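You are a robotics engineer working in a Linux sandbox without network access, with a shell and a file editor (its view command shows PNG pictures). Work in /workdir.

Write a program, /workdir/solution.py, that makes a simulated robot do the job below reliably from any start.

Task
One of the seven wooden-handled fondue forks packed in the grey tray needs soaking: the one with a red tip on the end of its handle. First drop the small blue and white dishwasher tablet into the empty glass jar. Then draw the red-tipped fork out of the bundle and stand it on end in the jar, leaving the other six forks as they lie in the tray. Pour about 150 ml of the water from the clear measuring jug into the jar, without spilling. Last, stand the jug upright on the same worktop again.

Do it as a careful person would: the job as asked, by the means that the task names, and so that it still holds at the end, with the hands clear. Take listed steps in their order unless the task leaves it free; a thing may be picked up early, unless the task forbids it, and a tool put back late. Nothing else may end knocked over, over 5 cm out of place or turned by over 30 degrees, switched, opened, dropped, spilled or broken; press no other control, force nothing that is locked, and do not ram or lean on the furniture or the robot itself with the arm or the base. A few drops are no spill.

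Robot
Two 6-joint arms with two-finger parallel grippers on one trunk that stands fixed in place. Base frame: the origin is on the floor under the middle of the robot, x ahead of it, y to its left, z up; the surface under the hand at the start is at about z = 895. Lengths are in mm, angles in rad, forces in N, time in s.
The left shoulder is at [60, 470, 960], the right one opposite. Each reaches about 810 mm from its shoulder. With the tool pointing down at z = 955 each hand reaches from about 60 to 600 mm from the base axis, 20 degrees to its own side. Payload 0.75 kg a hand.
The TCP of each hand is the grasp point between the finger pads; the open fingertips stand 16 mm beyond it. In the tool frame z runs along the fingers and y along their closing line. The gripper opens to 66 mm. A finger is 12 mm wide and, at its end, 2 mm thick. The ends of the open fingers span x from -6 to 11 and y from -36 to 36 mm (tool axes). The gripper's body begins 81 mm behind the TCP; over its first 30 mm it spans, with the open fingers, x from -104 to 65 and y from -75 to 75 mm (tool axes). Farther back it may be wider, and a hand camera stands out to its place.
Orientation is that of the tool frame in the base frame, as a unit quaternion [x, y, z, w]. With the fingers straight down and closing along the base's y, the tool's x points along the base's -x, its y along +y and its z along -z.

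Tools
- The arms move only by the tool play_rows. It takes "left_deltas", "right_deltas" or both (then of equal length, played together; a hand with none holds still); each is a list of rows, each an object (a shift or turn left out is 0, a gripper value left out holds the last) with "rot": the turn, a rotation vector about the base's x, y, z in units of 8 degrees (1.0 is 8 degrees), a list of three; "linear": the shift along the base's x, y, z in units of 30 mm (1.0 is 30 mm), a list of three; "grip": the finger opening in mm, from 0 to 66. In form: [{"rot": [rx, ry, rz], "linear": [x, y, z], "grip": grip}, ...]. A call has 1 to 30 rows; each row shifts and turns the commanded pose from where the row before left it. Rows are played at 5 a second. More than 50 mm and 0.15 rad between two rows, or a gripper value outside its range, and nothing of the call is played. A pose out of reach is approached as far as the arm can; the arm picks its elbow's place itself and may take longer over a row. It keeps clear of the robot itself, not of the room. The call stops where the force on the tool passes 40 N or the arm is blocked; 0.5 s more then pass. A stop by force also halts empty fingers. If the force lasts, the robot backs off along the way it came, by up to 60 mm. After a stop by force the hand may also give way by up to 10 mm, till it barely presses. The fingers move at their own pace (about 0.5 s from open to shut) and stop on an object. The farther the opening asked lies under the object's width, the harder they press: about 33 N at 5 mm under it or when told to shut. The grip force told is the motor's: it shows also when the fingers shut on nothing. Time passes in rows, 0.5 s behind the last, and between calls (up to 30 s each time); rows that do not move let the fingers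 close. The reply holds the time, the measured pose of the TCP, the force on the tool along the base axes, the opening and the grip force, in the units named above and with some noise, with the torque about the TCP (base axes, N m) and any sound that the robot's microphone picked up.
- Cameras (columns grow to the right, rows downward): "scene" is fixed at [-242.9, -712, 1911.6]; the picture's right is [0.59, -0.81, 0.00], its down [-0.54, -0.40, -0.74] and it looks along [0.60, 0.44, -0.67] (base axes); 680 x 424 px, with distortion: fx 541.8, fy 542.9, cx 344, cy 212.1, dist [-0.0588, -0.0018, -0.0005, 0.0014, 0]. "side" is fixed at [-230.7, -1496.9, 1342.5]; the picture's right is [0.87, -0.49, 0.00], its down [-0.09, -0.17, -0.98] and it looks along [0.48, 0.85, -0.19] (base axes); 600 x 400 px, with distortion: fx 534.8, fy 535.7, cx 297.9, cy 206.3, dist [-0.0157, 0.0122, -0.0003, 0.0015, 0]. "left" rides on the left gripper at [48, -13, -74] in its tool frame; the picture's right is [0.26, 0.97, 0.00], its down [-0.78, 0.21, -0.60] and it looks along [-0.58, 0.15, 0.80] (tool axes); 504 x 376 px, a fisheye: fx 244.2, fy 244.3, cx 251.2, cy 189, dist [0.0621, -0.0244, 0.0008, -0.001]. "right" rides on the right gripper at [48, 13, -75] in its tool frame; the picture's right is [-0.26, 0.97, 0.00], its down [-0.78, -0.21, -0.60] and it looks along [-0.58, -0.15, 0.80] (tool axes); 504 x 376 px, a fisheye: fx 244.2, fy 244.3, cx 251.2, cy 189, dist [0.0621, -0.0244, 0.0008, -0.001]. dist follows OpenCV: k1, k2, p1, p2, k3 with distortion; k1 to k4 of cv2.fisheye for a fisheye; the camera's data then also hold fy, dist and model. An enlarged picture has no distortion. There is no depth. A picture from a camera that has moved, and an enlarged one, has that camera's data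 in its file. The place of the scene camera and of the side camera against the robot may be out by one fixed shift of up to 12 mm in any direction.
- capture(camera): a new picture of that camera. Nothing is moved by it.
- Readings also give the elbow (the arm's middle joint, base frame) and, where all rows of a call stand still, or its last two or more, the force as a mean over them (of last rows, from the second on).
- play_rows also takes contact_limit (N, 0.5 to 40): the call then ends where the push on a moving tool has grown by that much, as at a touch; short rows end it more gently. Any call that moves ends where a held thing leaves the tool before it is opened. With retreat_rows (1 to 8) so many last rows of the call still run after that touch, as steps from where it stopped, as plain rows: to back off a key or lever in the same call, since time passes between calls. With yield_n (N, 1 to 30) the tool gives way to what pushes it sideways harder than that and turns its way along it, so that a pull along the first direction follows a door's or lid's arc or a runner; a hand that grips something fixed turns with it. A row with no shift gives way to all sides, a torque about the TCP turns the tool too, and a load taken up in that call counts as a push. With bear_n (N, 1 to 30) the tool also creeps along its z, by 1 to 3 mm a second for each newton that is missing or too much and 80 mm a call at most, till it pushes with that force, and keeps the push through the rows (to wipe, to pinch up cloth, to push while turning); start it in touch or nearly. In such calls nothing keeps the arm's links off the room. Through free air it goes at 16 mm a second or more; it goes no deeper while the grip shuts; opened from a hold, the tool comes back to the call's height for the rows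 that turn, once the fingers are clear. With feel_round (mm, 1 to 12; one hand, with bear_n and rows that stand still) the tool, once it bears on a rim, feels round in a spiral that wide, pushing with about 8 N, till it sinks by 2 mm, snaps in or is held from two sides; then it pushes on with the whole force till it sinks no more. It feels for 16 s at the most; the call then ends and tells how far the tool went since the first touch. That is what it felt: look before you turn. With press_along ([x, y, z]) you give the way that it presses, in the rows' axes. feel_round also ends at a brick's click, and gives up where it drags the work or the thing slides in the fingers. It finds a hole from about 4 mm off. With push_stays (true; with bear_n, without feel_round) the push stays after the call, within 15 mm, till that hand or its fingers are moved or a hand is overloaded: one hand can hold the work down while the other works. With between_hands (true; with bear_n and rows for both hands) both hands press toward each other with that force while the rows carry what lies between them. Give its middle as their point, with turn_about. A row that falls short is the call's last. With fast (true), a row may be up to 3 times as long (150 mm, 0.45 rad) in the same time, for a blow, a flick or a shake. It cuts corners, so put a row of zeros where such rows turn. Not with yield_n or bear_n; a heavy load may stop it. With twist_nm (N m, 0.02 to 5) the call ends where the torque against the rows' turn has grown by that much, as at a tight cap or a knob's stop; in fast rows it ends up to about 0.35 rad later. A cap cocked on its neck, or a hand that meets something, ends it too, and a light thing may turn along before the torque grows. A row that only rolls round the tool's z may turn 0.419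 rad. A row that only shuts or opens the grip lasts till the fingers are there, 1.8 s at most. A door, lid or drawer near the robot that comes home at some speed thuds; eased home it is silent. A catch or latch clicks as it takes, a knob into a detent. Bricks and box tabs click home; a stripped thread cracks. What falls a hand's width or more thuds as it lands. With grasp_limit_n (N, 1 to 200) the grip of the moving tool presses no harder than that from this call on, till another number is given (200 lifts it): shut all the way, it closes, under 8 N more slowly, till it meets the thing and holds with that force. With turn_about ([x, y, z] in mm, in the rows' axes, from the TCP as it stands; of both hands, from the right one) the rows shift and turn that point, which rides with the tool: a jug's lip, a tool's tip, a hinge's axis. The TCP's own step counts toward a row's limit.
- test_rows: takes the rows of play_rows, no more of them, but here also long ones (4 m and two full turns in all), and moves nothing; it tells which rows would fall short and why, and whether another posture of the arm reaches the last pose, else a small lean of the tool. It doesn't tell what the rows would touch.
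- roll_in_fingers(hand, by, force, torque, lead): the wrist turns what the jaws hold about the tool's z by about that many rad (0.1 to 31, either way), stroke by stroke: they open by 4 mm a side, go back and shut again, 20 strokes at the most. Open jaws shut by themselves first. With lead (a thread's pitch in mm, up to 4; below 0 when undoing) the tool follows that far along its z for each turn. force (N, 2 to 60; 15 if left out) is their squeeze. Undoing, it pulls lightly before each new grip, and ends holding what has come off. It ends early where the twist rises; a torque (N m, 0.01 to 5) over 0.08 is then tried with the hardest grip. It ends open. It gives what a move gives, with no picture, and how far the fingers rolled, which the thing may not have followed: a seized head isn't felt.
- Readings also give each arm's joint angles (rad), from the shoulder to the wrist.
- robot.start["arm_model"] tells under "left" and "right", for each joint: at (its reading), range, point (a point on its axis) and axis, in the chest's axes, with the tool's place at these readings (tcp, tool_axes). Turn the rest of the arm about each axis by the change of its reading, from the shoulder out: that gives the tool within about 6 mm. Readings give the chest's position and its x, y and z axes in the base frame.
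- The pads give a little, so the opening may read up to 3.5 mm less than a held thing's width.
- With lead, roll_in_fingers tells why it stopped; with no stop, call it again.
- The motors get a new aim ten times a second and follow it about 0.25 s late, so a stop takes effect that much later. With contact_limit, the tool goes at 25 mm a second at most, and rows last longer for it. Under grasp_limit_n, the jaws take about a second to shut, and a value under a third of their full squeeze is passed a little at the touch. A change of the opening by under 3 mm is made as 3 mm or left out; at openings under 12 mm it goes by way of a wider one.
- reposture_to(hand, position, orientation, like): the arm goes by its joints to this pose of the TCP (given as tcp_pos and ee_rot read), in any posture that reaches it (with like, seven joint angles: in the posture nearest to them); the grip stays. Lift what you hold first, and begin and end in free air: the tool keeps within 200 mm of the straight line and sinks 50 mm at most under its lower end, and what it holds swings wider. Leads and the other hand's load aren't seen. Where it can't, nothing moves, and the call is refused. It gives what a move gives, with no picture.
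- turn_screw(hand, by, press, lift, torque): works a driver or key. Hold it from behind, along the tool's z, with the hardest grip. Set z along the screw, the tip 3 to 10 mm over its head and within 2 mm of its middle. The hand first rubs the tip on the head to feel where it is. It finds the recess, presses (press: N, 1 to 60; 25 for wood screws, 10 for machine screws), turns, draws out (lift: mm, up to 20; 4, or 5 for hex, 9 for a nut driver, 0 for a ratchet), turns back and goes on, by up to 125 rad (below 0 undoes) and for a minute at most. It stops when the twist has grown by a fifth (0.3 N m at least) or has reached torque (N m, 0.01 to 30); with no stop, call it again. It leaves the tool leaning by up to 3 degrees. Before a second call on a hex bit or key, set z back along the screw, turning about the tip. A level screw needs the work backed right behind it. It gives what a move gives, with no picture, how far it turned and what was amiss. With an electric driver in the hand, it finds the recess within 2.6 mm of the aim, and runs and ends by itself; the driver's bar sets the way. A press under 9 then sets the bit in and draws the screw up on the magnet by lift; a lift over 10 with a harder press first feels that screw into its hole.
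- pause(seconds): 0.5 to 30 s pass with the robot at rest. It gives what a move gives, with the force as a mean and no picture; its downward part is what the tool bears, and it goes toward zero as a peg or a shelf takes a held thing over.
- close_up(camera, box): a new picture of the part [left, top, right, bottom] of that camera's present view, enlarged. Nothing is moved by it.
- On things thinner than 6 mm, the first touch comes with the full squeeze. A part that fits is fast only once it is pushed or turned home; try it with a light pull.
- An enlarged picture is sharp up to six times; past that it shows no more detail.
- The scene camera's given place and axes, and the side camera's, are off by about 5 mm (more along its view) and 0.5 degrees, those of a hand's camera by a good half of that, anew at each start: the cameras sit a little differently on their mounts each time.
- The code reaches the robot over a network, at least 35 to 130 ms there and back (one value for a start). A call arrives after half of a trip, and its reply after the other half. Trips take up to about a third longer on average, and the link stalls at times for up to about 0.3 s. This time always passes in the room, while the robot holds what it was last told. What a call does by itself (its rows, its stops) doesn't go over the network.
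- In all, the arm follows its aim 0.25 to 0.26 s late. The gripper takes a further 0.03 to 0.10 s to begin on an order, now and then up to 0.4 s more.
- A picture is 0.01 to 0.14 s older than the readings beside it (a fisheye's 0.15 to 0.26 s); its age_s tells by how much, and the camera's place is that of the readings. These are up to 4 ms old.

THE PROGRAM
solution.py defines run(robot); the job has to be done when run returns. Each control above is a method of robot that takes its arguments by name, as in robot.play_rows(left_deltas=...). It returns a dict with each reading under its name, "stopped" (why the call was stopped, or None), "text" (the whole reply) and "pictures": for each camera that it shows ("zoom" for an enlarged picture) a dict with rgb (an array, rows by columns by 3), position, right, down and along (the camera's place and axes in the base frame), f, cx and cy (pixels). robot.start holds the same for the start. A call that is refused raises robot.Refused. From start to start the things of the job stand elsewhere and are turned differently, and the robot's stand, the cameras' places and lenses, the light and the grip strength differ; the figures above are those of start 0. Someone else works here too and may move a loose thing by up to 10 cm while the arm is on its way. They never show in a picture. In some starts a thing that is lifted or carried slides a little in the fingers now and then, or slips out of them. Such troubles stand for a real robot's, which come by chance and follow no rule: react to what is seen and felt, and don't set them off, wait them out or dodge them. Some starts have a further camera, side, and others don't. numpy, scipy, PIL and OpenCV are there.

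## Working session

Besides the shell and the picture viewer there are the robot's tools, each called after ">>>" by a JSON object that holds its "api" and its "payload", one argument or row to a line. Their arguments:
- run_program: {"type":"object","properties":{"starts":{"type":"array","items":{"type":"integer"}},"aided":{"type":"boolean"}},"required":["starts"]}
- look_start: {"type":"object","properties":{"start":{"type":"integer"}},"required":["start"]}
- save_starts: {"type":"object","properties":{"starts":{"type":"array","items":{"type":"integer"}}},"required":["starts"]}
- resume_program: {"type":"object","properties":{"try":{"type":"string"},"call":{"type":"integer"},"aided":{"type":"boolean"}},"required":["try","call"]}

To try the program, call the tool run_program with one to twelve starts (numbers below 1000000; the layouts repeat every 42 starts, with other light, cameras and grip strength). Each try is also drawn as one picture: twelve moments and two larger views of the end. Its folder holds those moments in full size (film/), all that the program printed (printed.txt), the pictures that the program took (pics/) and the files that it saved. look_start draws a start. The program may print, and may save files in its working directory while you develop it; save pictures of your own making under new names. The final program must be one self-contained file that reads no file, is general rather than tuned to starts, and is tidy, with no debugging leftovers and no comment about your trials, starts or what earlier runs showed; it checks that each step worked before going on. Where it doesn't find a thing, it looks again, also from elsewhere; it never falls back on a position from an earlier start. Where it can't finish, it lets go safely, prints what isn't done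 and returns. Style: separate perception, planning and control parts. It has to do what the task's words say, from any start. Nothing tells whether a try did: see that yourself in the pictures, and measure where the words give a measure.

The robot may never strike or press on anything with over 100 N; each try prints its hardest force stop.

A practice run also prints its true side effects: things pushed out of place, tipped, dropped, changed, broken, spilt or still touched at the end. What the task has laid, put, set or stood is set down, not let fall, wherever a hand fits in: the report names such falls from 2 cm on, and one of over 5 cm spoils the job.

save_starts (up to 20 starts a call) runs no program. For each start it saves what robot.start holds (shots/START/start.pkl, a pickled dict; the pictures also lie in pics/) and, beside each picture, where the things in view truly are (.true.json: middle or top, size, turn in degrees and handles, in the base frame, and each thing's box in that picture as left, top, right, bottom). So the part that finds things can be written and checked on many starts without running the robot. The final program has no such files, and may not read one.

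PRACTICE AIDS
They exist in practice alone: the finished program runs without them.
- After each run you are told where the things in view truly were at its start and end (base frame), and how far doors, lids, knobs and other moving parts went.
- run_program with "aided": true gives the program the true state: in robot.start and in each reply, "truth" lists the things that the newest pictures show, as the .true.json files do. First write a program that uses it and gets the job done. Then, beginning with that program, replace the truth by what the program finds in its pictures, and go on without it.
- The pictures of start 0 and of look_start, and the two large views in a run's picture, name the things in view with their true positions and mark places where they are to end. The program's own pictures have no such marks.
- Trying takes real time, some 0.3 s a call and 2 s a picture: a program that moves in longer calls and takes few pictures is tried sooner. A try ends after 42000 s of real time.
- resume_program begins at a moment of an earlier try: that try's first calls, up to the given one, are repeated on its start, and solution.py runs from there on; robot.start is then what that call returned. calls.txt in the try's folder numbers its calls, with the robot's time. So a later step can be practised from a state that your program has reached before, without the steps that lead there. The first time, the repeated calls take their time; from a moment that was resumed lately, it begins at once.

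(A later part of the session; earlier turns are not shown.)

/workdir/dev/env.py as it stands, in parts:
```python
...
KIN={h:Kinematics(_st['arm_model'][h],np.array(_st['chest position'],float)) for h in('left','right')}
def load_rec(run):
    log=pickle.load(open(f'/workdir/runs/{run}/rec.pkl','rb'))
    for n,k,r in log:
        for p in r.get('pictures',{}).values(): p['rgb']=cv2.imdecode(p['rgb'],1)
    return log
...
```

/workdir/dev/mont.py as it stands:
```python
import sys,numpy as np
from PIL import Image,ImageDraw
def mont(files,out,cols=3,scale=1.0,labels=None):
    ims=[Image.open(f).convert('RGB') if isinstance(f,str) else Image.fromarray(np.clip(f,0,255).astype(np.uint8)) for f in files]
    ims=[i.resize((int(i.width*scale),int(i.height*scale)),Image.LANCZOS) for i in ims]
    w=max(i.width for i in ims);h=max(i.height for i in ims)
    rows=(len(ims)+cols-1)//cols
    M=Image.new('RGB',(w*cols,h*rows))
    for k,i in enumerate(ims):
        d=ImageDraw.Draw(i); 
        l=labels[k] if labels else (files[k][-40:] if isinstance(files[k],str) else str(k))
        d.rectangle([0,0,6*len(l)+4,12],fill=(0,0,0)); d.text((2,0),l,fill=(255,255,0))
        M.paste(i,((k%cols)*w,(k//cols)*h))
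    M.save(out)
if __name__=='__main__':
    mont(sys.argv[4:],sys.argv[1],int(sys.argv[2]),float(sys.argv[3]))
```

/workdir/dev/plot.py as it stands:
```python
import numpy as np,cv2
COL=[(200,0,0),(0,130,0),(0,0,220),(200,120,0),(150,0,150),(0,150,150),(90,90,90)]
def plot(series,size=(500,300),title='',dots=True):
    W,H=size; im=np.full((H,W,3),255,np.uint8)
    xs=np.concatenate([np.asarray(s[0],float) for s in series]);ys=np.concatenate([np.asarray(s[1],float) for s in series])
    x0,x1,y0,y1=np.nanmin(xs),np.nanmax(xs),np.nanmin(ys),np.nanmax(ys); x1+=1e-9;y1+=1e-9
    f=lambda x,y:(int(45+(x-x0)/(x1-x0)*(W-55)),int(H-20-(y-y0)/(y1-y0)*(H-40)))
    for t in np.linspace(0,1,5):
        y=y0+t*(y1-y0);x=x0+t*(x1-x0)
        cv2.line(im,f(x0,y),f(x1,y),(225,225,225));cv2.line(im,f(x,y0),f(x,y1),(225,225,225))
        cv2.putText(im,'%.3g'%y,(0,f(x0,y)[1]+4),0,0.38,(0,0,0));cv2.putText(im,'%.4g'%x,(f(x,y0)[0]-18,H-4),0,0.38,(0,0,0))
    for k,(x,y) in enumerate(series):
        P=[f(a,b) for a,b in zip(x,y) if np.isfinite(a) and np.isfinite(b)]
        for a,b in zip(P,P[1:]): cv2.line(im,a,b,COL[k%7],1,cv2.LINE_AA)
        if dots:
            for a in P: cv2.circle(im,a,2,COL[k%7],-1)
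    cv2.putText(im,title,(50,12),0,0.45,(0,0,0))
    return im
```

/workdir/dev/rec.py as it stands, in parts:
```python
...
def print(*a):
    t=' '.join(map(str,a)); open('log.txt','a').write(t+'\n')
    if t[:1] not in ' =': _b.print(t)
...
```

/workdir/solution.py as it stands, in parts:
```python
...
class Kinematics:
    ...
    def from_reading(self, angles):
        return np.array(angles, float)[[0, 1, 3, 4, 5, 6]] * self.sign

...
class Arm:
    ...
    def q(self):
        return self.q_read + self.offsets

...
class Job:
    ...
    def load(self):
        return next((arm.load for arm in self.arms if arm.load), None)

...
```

View /workdir/runs/042_start1159/film.png

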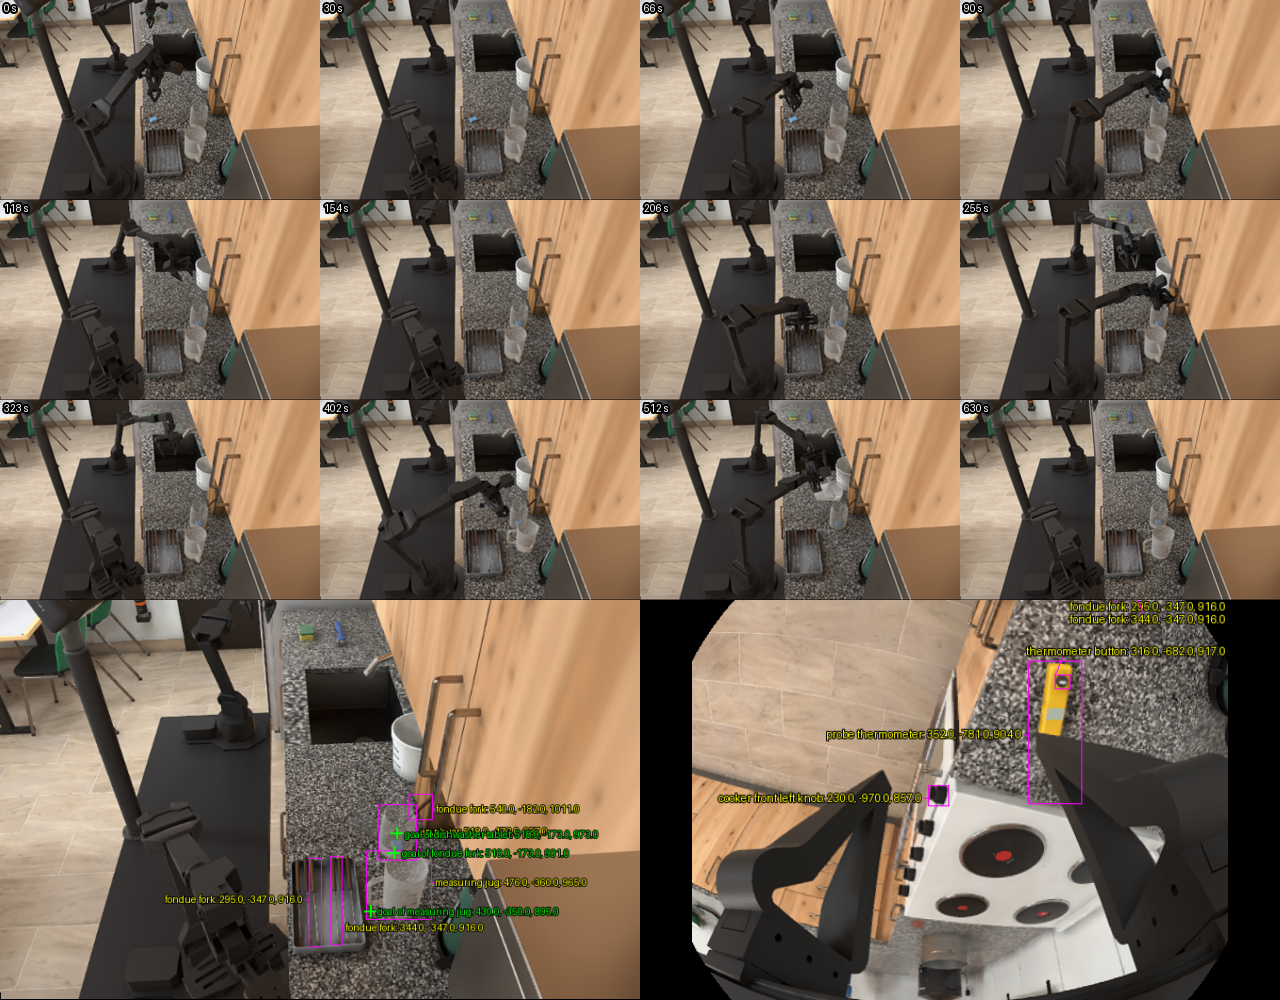

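```bash
cd /workdir && export OMP_NUM_THREADS=1; sed -i "s/d=float(re.findall(r'   pour .\* (-?\\\\d+)\\\\n',txt)\[-1\])\*DEG/d=float(re.findall(r'   pour .*\\\\] (-?\\\\d+)',txt)[-1])*DEG/" dev/t_puddle.py; grep -n "d=float" dev/t_puddle.py; python3 dev/t_puddle.py 042_start1159 042_start1163 042_start1083 042_start1084 042_start1085 041_start1076 041_start1077 041_start1078 041_start1080 041_start1081 040_start1071 040_start1072; python3 - <<'E'
exec(open('/workdir/dev/env.py').read())
import PIL.Image
log=load_rec('042_start1159')
ims=[list(log[i][2]['pictures'].values())[0]['rgb'] for i in (307,308,309,317,318,319)]
print([i.shape for i in ims])
ims=[cv2.resize(i,(560,int(560*i.shape[0]/i.shape[1]))) for i in ims]; H=max(i.shape[0] for i in ims)
ims=[np.pad(i,((0,H-i.shape[0]),(0,0),(0,0))) for i in ims]
PIL.Image.fromarray(np.vstack([np.hstack(ims[:3]),np.hstack(ims[3:])])).save('out/m2.png')
E
```

```text
7:    d=float(re.findall(r'   pour .*\] (-?\d+)',txt)[-1])*DEG
[(376, 504, 3), (504, 504, 3), (423, 680, 3), (376, 504, 3), (504, 504, 3), (423, 680, 3)]
```

View /workdir/out/m.png

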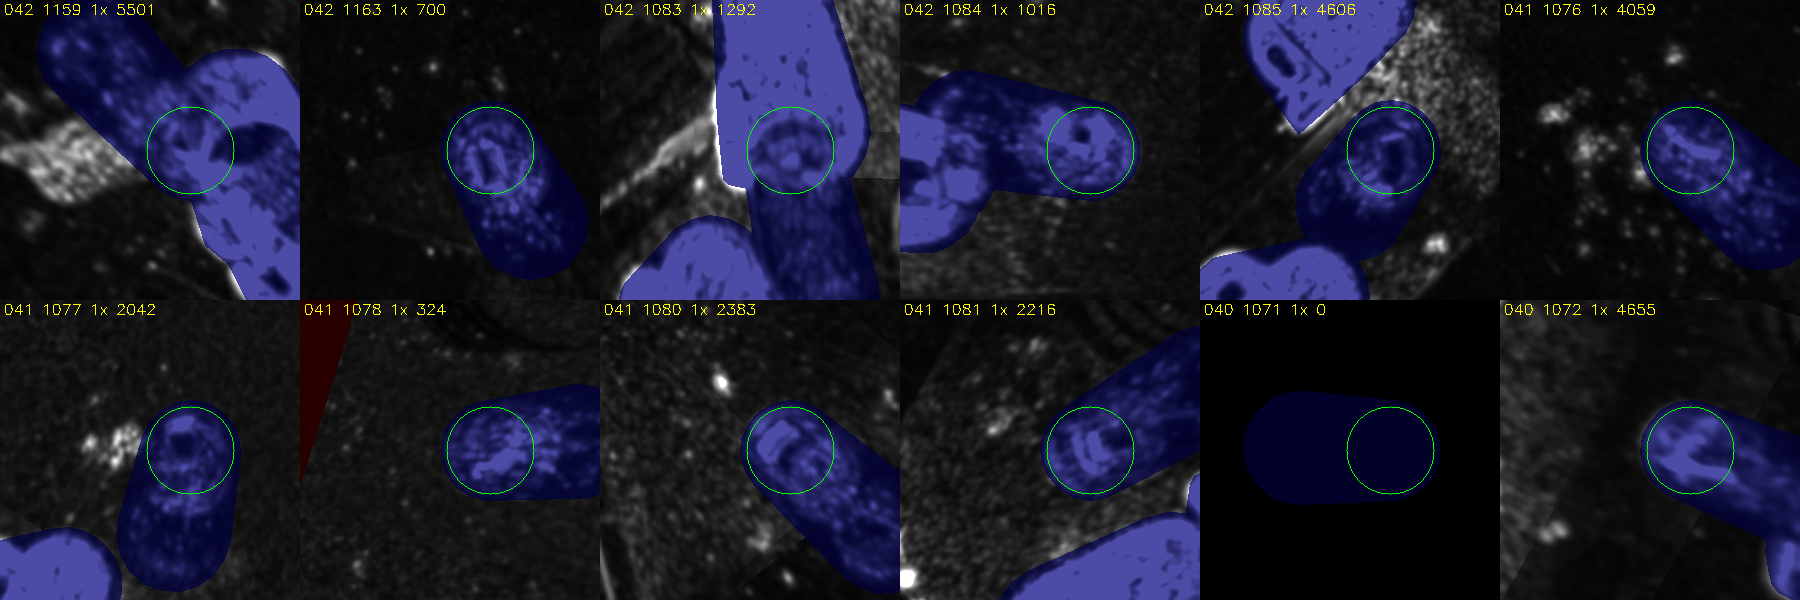

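View /workdir/out/m2.png

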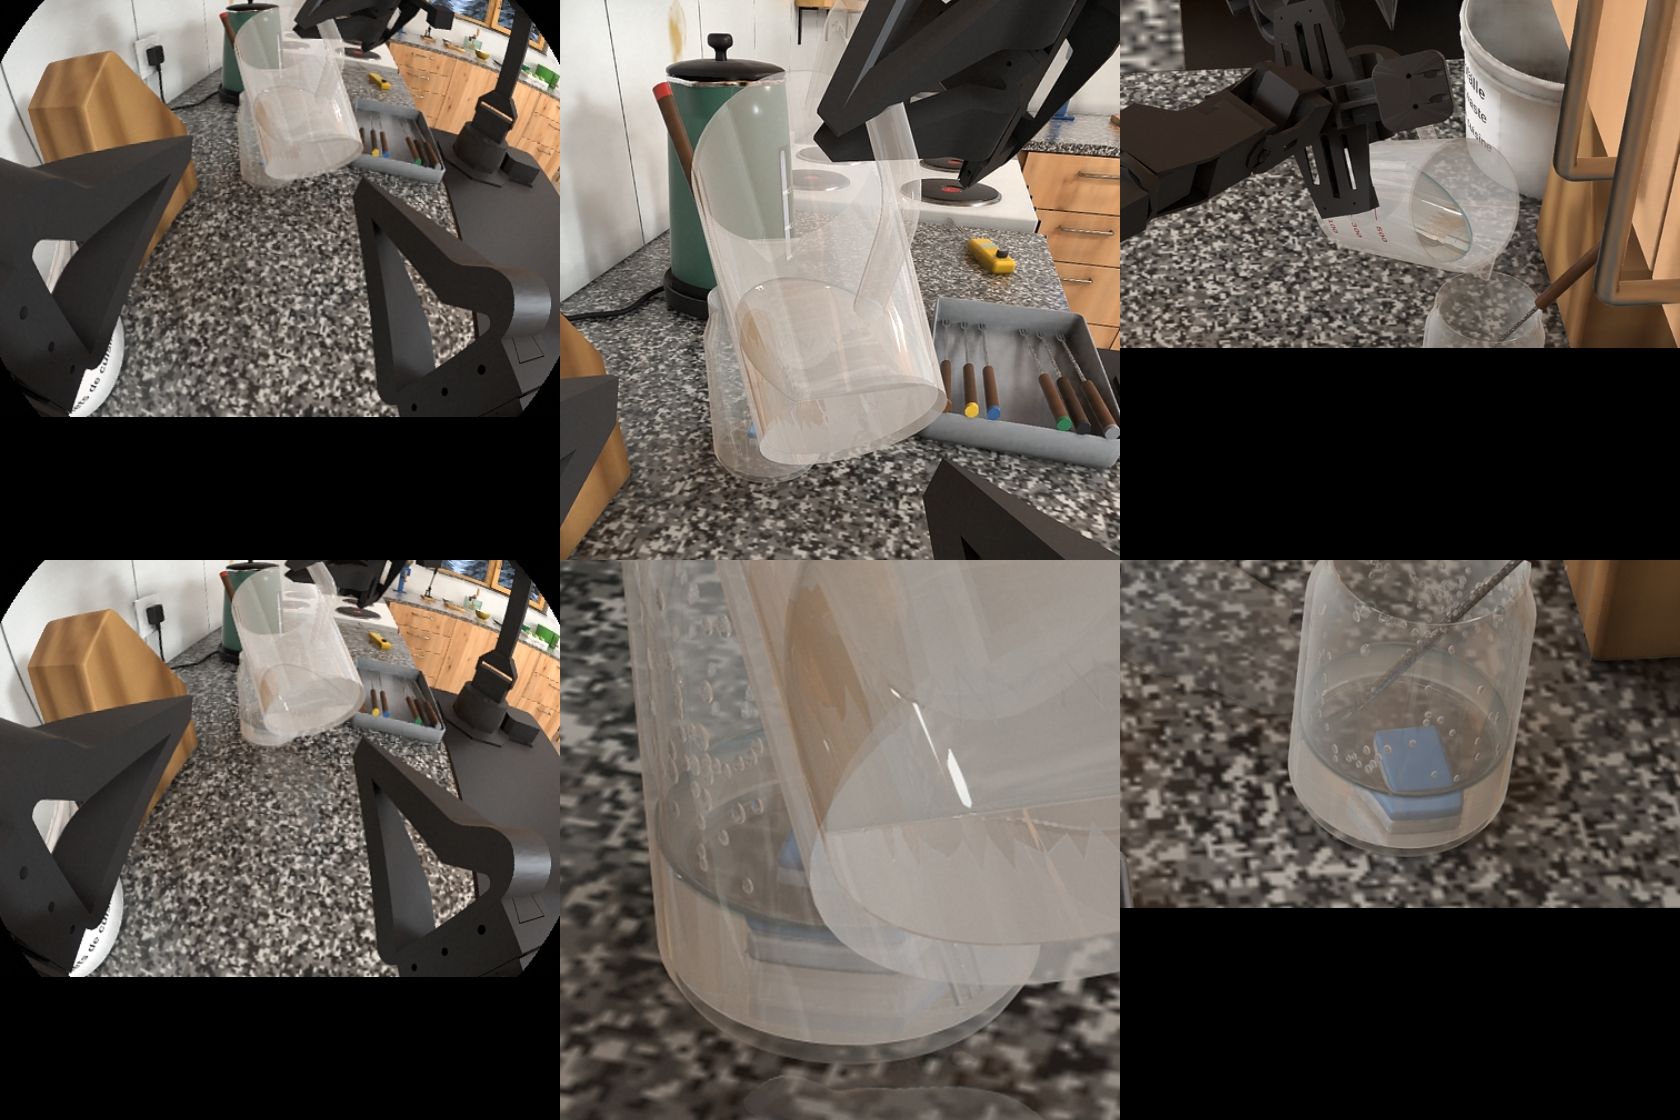

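```bash
cd /workdir && export OMP_NUM_THREADS=1; cp solution.py out/solution_042.py; python3 - <<'E'
exec(open('/workdir/dev/env.py').read())
import re
for d in sorted(glob.glob('runs/04*')+glob.glob('runs/039*')):
    try: txt=open(d+'/log.txt').read()
    except: continue
    m=re.findall(r'water (\d+) ready ([\d.]+) \[(\d+)\]',txt)
    if not m: continue
    log=pickle.load(open(d+'/rec.pkl','rb')); i=int(m[0][2]); n,k,r=log[i]; h='left' if 'left_deltas' in k else 'right'
    q0=KIN[h].from_reading(log[i-1][2].get(h+'_joint angles') or log[i-4][2][h+'_joint angles']); q1=KIN[h].from_reading(r[h+'_joint angles'])
    k2=log[i+2][1]
    print(d[5:],m[0][:2],h,'rows',len(k[h+'_deltas']),'back',len(k2.get(h+'_deltas',[])),'dq',q1-q0,'q5 %.2f'%q0[4],re.findall(r'read tilt.*',txt)[0])
E
cat > exp/e19.py <<'E'
import pickle, numpy as np, cv2
from scipy.spatial.transform import Rotation, Slerp
LOG=pickle.load(open('/workdir/runs/042_start1159/rec.pkl','rb'))
def resample(rows,ticks):
    P=[np.zeros(3)]; R=[Rotation.identity()]
    for r in rows:
        P.append(P[-1]+np.array(r.get('linear',[0,0,0]))); R.append(Rotation.from_rotvec(np.radians(8)*np.array(r.get('rot',[0,0,0])))*R[-1])
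    t=np.arange(len(P)); ticks=np.r_[0,ticks]; P=np.array(P)
    p=np.column_stack([np.interp(ticks,t,c) for c in P.T]); q=Slerp(t,Rotation.concatenate(R))(ticks)
    return [dict(linear=(p[k+1]-p[k]).tolist(),rot=((q[k+1]*q[k].inv()).as_rotvec()/np.radians(8)).tolist()) for k in range(len(ticks)-1)]
def run(robot):
    rows=LOG[312][1]['right_deltas'][:-1]
    r=robot.play_rows(right_deltas=resample(rows,np.linspace(0,len(rows),N+1)[1:])+[{}]*REST); print(r['time'],r['right_tcp_pos'],r['stopped'])
    if WAIT: robot.pause(seconds=WAIT)
    r=robot.play_rows(**LOG[314][1]); print(r['time'])
    robot.pause(seconds=1.5)
    for i in (319,320): getattr(robot,LOG[i][0])(**LOG[i][1])
    robot.pause(seconds=0.5)
    robot.close_up(camera='left',box=[170,120,350,300])
E
mk(){ (echo "N,REST,WAIT=$1,$2,$3"; cat exp/e19.py) > solution.py; }; mk 16 1 2; head -1 solution.py; sed -n 305,315p runs/042_start1159/calls.txt | cut -c1-150
```

```text
040_start1071 ('199', '59.9') right rows 11 back 7 dq [ 0.1   0.18 -0.19 -0.2   0.22 -0.28] q5 1.44 read tilt 82.2 of 82.3 lip [ 0.5 -7.8 16.7]
040_start1072 ('202', '59.7') right rows 11 back 7 dq [-0.12  0.03 -0.04  0.4   0.13 -0.02] q5 0.50 read tilt 81.8 of 82.0 lip [-7.7  6.1 20.4]
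040_start1073 ('225', '58.1') right rows 11 back 7 dq [-0.04  0.15 -0.23  0.1   0.12  0.42] q5 1.43 read tilt 79.8 of 79.7 lip [-9.  -4.9 18.5]
040_start1074 ('238', '57.2') left rows 11 back 7 dq [-0.25  0.06 -0.05  0.41  0.3  -0.14] q5 0.62 read tilt 77.9 of 78.6 lip [ 4.1  7.2 24.4]
040_start1153 ('235', '57.4') left rows 11 back 7 dq [-0.07  0.2  -0.21  0.11  0.23  0.3 ] q5 1.51 read tilt 78.7 of 78.8 lip [-2.6  9.1 19.3]
041_start1076 ('215', '58.8') right rows 11 back 7 dq [-0.13  0.02 -0.01  0.41  0.13 -0.05] q5 0.68 read tilt 80.3 of 80.7 lip [-7.5  4.6 23.1]
041_start1077 ('219', '58.5') left rows 11 back 7 dq [ 0.18  0.02 -0.01 -0.5   0.19  0.18] q5 0.56 read tilt 80.3 of 80.3 lip [-5.5 -7.8 22.7]
041_start1078 ('251', '56.3') left rows 11 back 7 dq [-0.05  0.15 -0.19  0.14  0.14  0.36] q5 1.57 read tilt 76.8 of 77.4 lip [-2.8  8.9 21.8]
041_start1080 ('194', '60.2') right rows 11 back 7 dq [-0.11  0.06 -0.14  0.25  0.16  0.16] q5 0.50 read tilt 82.1 of 82.8 lip [-8.1  2.4 21.5]
041_start1081 ('213', '58.9') left rows 11 back 7 dq [-0.02  0.19 -0.28  0.08  0.14  0.47] q5 1.63 read tilt 80.7 of 80.9 lip [-4.8  6.5 17.5]
042_start1083 ('211', '59.0') left rows 11 back 7 dq [ 0.17 -0.01  0.03 -0.56  0.14  0.25] q5 0.49 read tilt 80.5 of 81.0 lip [-9.1 -3.5 13.9]
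042_start1084 ('219', '58.5') right rows 11 back 7 dq [ 0.07  0.1  -0.17 -0.08  0.09 -0.39] q5 1.11 read tilt 80.1 of 80.3 lip [ 2.2 -9.  19.6]
042_start1085 ('194', '60.3') left rows 11 back 7 dq [ 0.17  0.03  0.02 -0.41  0.22  0.08] q5 0.67 read tilt 82.4 of 82.9 lip [-8.5 -5.9 14.8]
042_start1159 ('219', '58.5') right rows 17 back 9 dq [-0.16 -0.04  0.04  1.04  0.1  -0.74] q5 0.30 read tilt 79.9 of 80.2 lip [-5.1  9.1 23.8]
042_start1163 ('226', '58.0') left rows 11 back 7 dq [ 0.1   0.21 -0.24 -0.19  0.25 -0.28] q5 1.47 read tilt 79.8 of 79.6 lip [-7.8 -3.3 15.3]
N,REST,WAIT=16,1,2
305 517.4 s close_up
306 519.5 s pause
307 519.5 s capture
308 519.8 s close_up
309 519.9 s close_up
310 520.9 s play_rows
311 521.9 s play_rows
312 525.8 s play_rows
313 528.4 s pause
314 530.7 s play_rows
315 532.8 s pause
```

>>> {"api": "resume_program", "payload": {
  "try": "042_start1159",
  "call": 311
}}

```text
start 1159: the program ran to its end; ended at 539 s after 8 calls; force stops 0; side effects: spilled 7 ml or g; measuring jug is still touched; something was spilt; measuring jug does not stay where it was left; picture: runs/043_start1159/film.png
truly, at the start (base frame, mm): dishwasher tablet middle [286.0, -132.0, 902.0], turned -67.0 degrees; empty jar middle [518.0, -173.0, 957.0], turned -117.0 degrees; fondue fork middle [320.0, -346.0, 916.0], turned -90.0 degrees; empty jar top [518.0, -173.0, 901.0], turned -117.0 degrees; measuring jug middle [468.0, -376.0, 965.0], turned 95.0 degrees; right worktop top [430.0, -350.0, 895.0], turned -90.0 degrees; fondue fork middle [299.0, -346.0, 916.0], turned -90.0 degrees; fondue fork middle [341.0, -346.0, 916.0], turned -90.0 degrees; fondue fork middle [278.0, -346.0, 916.0], turned -90.0 degrees; fondue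 fork middle [257.0, -346.0, 916.0], turned -90.0 degrees; fondue fork middle [362.0, -346.0, 916.0], turned -90.0 degrees; fondue fork middle [383.0, -346.0, 916.0], turned -90.0 degrees; fork tray middle [320.0, -349.0, 910.0], turned 0.0 degrees; tap spout middle [605.0, 590.0, 1033.0], turned to 0.0 degrees (shut -25.0, open 55.0); kettle lid middle [651.0, -485.0, 1110.0], turned to -0.0 degrees (shut 0.0, open 82.0); kitchen tap lever middle [714.0, 552.0, 1085.0], turned to -0.0 degrees (shut 0.0, open 32.0)
truly, at the end (base frame, mm): dishwasher tablet middle [521.0, -185.0, 908.0], turned 3.0 degrees; empty jar middle [518.0, -173.0, 957.0], turned -117.0 degrees; fondue fork middle [540.0, -182.0, 1011.0], turned 155.0 degrees; empty jar top [518.0, -173.0, 901.0], turned -117.0 degrees; measuring jug middle [442.0, -49.0, 1038.0], turned -60.0 degrees; right worktop top [430.0, -350.0, 895.0], turned -90.0 degrees; fondue fork middle [295.0, -347.0, 916.0], turned -89.0 degrees; fondue fork middle [344.0, -347.0, 916.0], turned -91.0 degrees; top cutlery drawer middle [445.0, -25.0, 796.0], slid to 0.0 (shut 0.0, open 410.0); wooden block middle [660.0, -35.0, 1005.0], turned -90.0 degrees; compost bucket middle [655.0, 165.0, 963.0], turned -90.0 degrees; fondue fork middle [384.0, -346.0, 916.0], turned -90.0 degrees; fondue fork middle [363.0, -346.0, 916.0], turned -90.0 degrees; fondue fork middle [279.0, -346.0, 916.0], turned -90.0 degrees; fondue fork middle [258.0, -346.0, 916.0], turned -90.0 degrees; pot holder middle [829.0, 128.0, 1132.0], turned -90.0 degrees
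truly, parts that move: tap spout turns from -25 (shut) to 55 (open) degrees: 0 at the start, 0 to 0 on the way, 0 at the end; kettle lid turns from 0 (shut) to 82 (open) degrees: -0 at the start, -0 to -0 on the way, -0 at the end; kitchen tap lever turns from 0 (shut) to 32 (open) degrees: -0 at the start, -0 to -0 on the way, -0 at the end; thermometer button slides from 0 (shut) to 5 (open) mm: -0 at the start, -0 to -0 on the way, -0 at the end; cooker front left knob turns from 180 (shut) to 0 (open) degrees: 180 at the start, 180 to 180 on the way, 180 at the end; kettle switch turns from 0 (shut) to 14 (open) degrees: 0 at the start, 0 to 0 on the way, 0 at the end; top cutlery drawer slides from 0 (shut) to 410 (open) mm: 0 at the start, 0 to 0 on the way, 0 at the end; soap pump slides from 0 (shut) to 12 (open) mm: -0 at the start, -0 to -0 on the way, -0 at the end
525.8 [481.6, -95.5, 1169.0] None
530.7
```

```bash
cd /workdir && cat > dev/mk19.sh <<'E'
#!/bin/bash
cd /workdir; (echo "N,REST,WAIT=$1,$2,$3"; cat exp/e19.py) > solution.py
E
chmod +x dev/mk19.sh; dev/mk19.sh 9 1 2
```

```text
(no output)
```

>>> {"api": "resume_program", "payload": {
  "try": "042_start1159",
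  "call": 311
}}

```text
start 1159: the program ran to its end; ended at 538 s after 8 calls; force stops 0; side effects: measuring jug is still touched; measuring jug does not stay where it was left; picture: runs/044_start1159/film.png
truly, at the start (base frame, mm): dishwasher tablet middle [286.0, -132.0, 902.0], turned -67.0 degrees; empty jar middle [518.0, -173.0, 957.0], turned -117.0 degrees; fondue fork middle [320.0, -346.0, 916.0], turned -90.0 degrees; empty jar top [518.0, -173.0, 901.0], turned -117.0 degrees; measuring jug middle [468.0, -376.0, 965.0], turned 95.0 degrees; right worktop top [430.0, -350.0, 895.0], turned -90.0 degrees; fondue fork middle [299.0, -346.0, 916.0], turned -90.0 degrees; fondue fork middle [341.0, -346.0, 916.0], turned -90.0 degrees; fondue fork middle [278.0, -346.0, 916.0], turned -90.0 degrees; fondue fork middle [257.0, -346.0, 916.0], turned -90.0 degrees; fondue fork middle [362.0, -346.0, 916.0], turned -90.0 degrees; fondue fork middle [383.0, -346.0, 916.0], turned -90.0 degrees; fork tray middle [320.0, -349.0, 910.0], turned 0.0 degrees; tap spout middle [605.0, 590.0, 1033.0], turned to 0.0 degrees (shut -25.0, open 55.0); kettle lid middle [651.0, -485.0, 1110.0], turned to -0.0 degrees (shut 0.0, open 82.0); kitchen tap lever middle [714.0, 552.0, 1085.0], turned to -0.0 degrees (shut 0.0, open 32.0)
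truly, at the end (base frame, mm): dishwasher tablet middle [521.0, -185.0, 908.0], turned 3.0 degrees; empty jar middle [518.0, -173.0, 957.0], turned -117.0 degrees; fondue fork middle [540.0, -182.0, 1011.0], turned 155.0 degrees; empty jar top [518.0, -173.0, 901.0], turned -117.0 degrees; measuring jug middle [443.0, -49.0, 1038.0], turned -60.0 degrees; right worktop top [430.0, -350.0, 895.0], turned -90.0 degrees; fondue fork middle [295.0, -347.0, 916.0], turned -89.0 degrees; fondue fork middle [344.0, -347.0, 916.0], turned -91.0 degrees; wooden block middle [660.0, -35.0, 1005.0], turned -90.0 degrees; top cutlery drawer middle [445.0, -25.0, 796.0], slid to 0.0 (shut 0.0, open 410.0); compost bucket middle [655.0, 165.0, 963.0], turned -90.0 degrees; fondue fork middle [384.0, -346.0, 916.0], turned -90.0 degrees; fondue fork middle [363.0, -346.0, 916.0], turned -90.0 degrees; fondue fork middle [279.0, -346.0, 916.0], turned -90.0 degrees; fondue fork middle [258.0, -346.0, 916.0], turned -90.0 degrees; pot holder middle [829.0, 128.0, 1132.0], turned -90.0 degrees
truly, parts that move: tap spout turns from -25 (shut) to 55 (open) degrees: 0 at the start, 0 to 0 on the way, 0 at the end; kettle lid turns from 0 (shut) to 82 (open) degrees: -0 at the start, -0 to -0 on the way, -0 at the end; kitchen tap lever turns from 0 (shut) to 32 (open) degrees: -0 at the start, -0 to -0 on the way, -0 at the end; compost bucket handle turns from 0 (shut) to 170 (open) degrees: -0 at the start, -0 to -0 on the way, -0 at the end; top cutlery drawer slides from 0 (shut) to 410 (open) mm: 0 at the start, 0 to 0 on the way, 0 at the end
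524.4 [481.6, -95.1, 1169.7] None
529.3
```

```bash
cd /workdir && dev/mk19.sh 6 1 2
```

```text
(no output)
```

>>> {"api": "resume_program", "payload": {
  "try": "042_start1159",
  "call": 311
}}

```text
start 1159: the program ran to its end; ended at 537 s after 8 calls; force stops 0; side effects: measuring jug is still touched; picture: runs/045_start1159/film.png
truly, at the start (base frame, mm): dishwasher tablet middle [286.0, -132.0, 902.0], turned -67.0 degrees; empty jar middle [518.0, -173.0, 957.0], turned -117.0 degrees; fondue fork middle [320.0, -346.0, 916.0], turned -90.0 degrees; empty jar top [518.0, -173.0, 901.0], turned -117.0 degrees; measuring jug middle [468.0, -376.0, 965.0], turned 95.0 degrees; right worktop top [430.0, -350.0, 895.0], turned -90.0 degrees; fondue fork middle [299.0, -346.0, 916.0], turned -90.0 degrees; fondue fork middle [341.0, -346.0, 916.0], turned -90.0 degrees; fondue fork middle [278.0, -346.0, 916.0], turned -90.0 degrees; fondue fork middle [257.0, -346.0, 916.0], turned -90.0 degrees; fondue fork middle [362.0, -346.0, 916.0], turned -90.0 degrees; fondue fork middle [383.0, -346.0, 916.0], turned -90.0 degrees; fork tray middle [320.0, -349.0, 910.0], turned 0.0 degrees; tap spout middle [605.0, 590.0, 1033.0], turned to 0.0 degrees (shut -25.0, open 55.0); kettle lid middle [651.0, -485.0, 1110.0], turned to -0.0 degrees (shut 0.0, open 82.0); kitchen tap lever middle [714.0, 552.0, 1085.0], turned to -0.0 degrees (shut 0.0, open 32.0)
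truly, at the end (base frame, mm): dishwasher tablet middle [523.0, -185.0, 908.0], turned 2.0 degrees; empty jar middle [518.0, -173.0, 957.0], turned -117.0 degrees; fondue fork middle [540.0, -182.0, 1011.0], turned 155.0 degrees; empty jar top [518.0, -173.0, 901.0], turned -117.0 degrees; measuring jug middle [442.0, -49.0, 1038.0], turned -60.0 degrees; right worktop top [430.0, -350.0, 895.0], turned -90.0 degrees; fondue fork middle [295.0, -347.0, 916.0], turned -89.0 degrees; fondue fork middle [344.0, -347.0, 916.0], turned -91.0 degrees; top cutlery drawer middle [445.0, -25.0, 796.0], slid to 0.0 (shut 0.0, open 410.0); wooden block middle [660.0, -35.0, 1005.0], turned -90.0 degrees; compost bucket middle [655.0, 165.0, 963.0], turned -90.0 degrees; fondue fork middle [384.0, -346.0, 916.0], turned -90.0 degrees; fondue fork middle [363.0, -346.0, 916.0], turned -90.0 degrees; fondue fork middle [279.0, -346.0, 916.0], turned -90.0 degrees; fondue fork middle [258.0, -346.0, 916.0], turned -90.0 degrees; pot holder middle [829.0, 128.0, 1132.0], turned -90.0 degrees
truly, parts that move: tap spout turns from -25 (shut) to 55 (open) degrees: 0 at the start, 0 to 0 on the way, 0 at the end; kettle lid turns from 0 (shut) to 82 (open) degrees: -0 at the start, -0 to -0 on the way, -0 at the end; kitchen tap lever turns from 0 (shut) to 32 (open) degrees: -0 at the start, -0 to -0 on the way, -0 at the end; compost bucket handle turns from 0 (shut) to 170 (open) degrees: -0 at the start, -0 to -0 on the way, -0 at the end; top cutlery drawer slides from 0 (shut) to 410 (open) mm: 0 at the start, 0 to 0 on the way, 0 at the end
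523.8 [481.6, -95.5, 1168.7] None
528.7
```

```bash
cd /workdir && dev/mk19.sh 9 1 0.5
```

```text
(no output)
```

>>> {"api": "resume_program", "payload": {
  "try": "042_start1159",
  "call": 311
}}

```text
start 1159: the program ran to its end; ended at 536 s after 8 calls; force stops 0; side effects: measuring jug is still touched; measuring jug does not stay where it was left; picture: runs/046_start1159/film.png
truly, at the start (base frame, mm): dishwasher tablet middle [286.0, -132.0, 902.0], turned -67.0 degrees; empty jar middle [518.0, -173.0, 957.0], turned -117.0 degrees; fondue fork middle [320.0, -346.0, 916.0], turned -90.0 degrees; empty jar top [518.0, -173.0, 901.0], turned -117.0 degrees; measuring jug middle [468.0, -376.0, 965.0], turned 95.0 degrees; right worktop top [430.0, -350.0, 895.0], turned -90.0 degrees; fondue fork middle [299.0, -346.0, 916.0], turned -90.0 degrees; fondue fork middle [341.0, -346.0, 916.0], turned -90.0 degrees; fondue fork middle [278.0, -346.0, 916.0], turned -90.0 degrees; fondue fork middle [257.0, -346.0, 916.0], turned -90.0 degrees; fondue fork middle [362.0, -346.0, 916.0], turned -90.0 degrees; fondue fork middle [383.0, -346.0, 916.0], turned -90.0 degrees; fork tray middle [320.0, -349.0, 910.0], turned 0.0 degrees; tap spout middle [605.0, 590.0, 1033.0], turned to 0.0 degrees (shut -25.0, open 55.0); kettle lid middle [651.0, -485.0, 1110.0], turned to -0.0 degrees (shut 0.0, open 82.0); kitchen tap lever middle [714.0, 552.0, 1085.0], turned to -0.0 degrees (shut 0.0, open 32.0)
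truly, at the end (base frame, mm): dishwasher tablet middle [521.0, -185.0, 908.0], turned 3.0 degrees; empty jar middle [518.0, -173.0, 957.0], turned -117.0 degrees; fondue fork middle [540.0, -182.0, 1011.0], turned 155.0 degrees; empty jar top [518.0, -173.0, 901.0], turned -117.0 degrees; measuring jug middle [443.0, -48.0, 1038.0], turned -60.0 degrees; right worktop top [430.0, -350.0, 895.0], turned -90.0 degrees; fondue fork middle [295.0, -347.0, 916.0], turned -89.0 degrees; fondue fork middle [344.0, -347.0, 916.0], turned -91.0 degrees; top cutlery drawer middle [445.0, -25.0, 796.0], slid to 0.0 (shut 0.0, open 410.0); wooden block middle [660.0, -35.0, 1005.0], turned -90.0 degrees; compost bucket middle [655.0, 165.0, 963.0], turned -90.0 degrees; fondue fork middle [384.0, -346.0, 916.0], turned -90.0 degrees; fondue fork middle [363.0, -346.0, 916.0], turned -90.0 degrees; fondue fork middle [279.0, -346.0, 916.0], turned -90.0 degrees; fondue fork middle [258.0, -346.0, 916.0], turned -90.0 degrees; pot holder middle [829.0, 128.0, 1132.0], turned -90.0 degrees
truly, parts that move: tap spout turns from -25 (shut) to 55 (open) degrees: 0 at the start, 0 to 0 on the way, 0 at the end; kettle lid turns from 0 (shut) to 82 (open) degrees: -0 at the start, -0 to -0 on the way, -0 at the end; kitchen tap lever turns from 0 (shut) to 32 (open) degrees: -0 at the start, -0 to -0 on the way, -0 at the end; compost bucket handle turns from 0 (shut) to 170 (open) degrees: -0 at the start, -0 to -0 on the way, -0 at the end; top cutlery drawer slides from 0 (shut) to 410 (open) mm: 0 at the start, 0 to 0 on the way, 0 at the end
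524.4 [481.6, -95.1, 1169.7] None
527.8
```

```bash
cd /workdir && cat > dev/t_e19.py <<'E'
import sys,glob,numpy as np,PIL.Image,cv2
cols=[]
for r in sys.argv[1:]:
    f=sorted(glob.glob(f'/workdir/runs/{r}_start*/pics/*zoom.png'))[-2:]
    a,b=[np.array(PIL.Image.open(x).convert('RGB')) for x in f]
    a=cv2.resize(a[20:400,150:530],(440,440)); b=cv2.resize(b,(440,440)); cv2.putText(a,r,(5,25),0,0.9,(255,255,0),2)
    cols.append(np.vstack([a,b]))
PIL.Image.fromarray(np.hstack(cols)).save('/workdir/out/m.png')
E
python3 dev/t_e19.py 043 044 045 046
```

```text
(no output)
```

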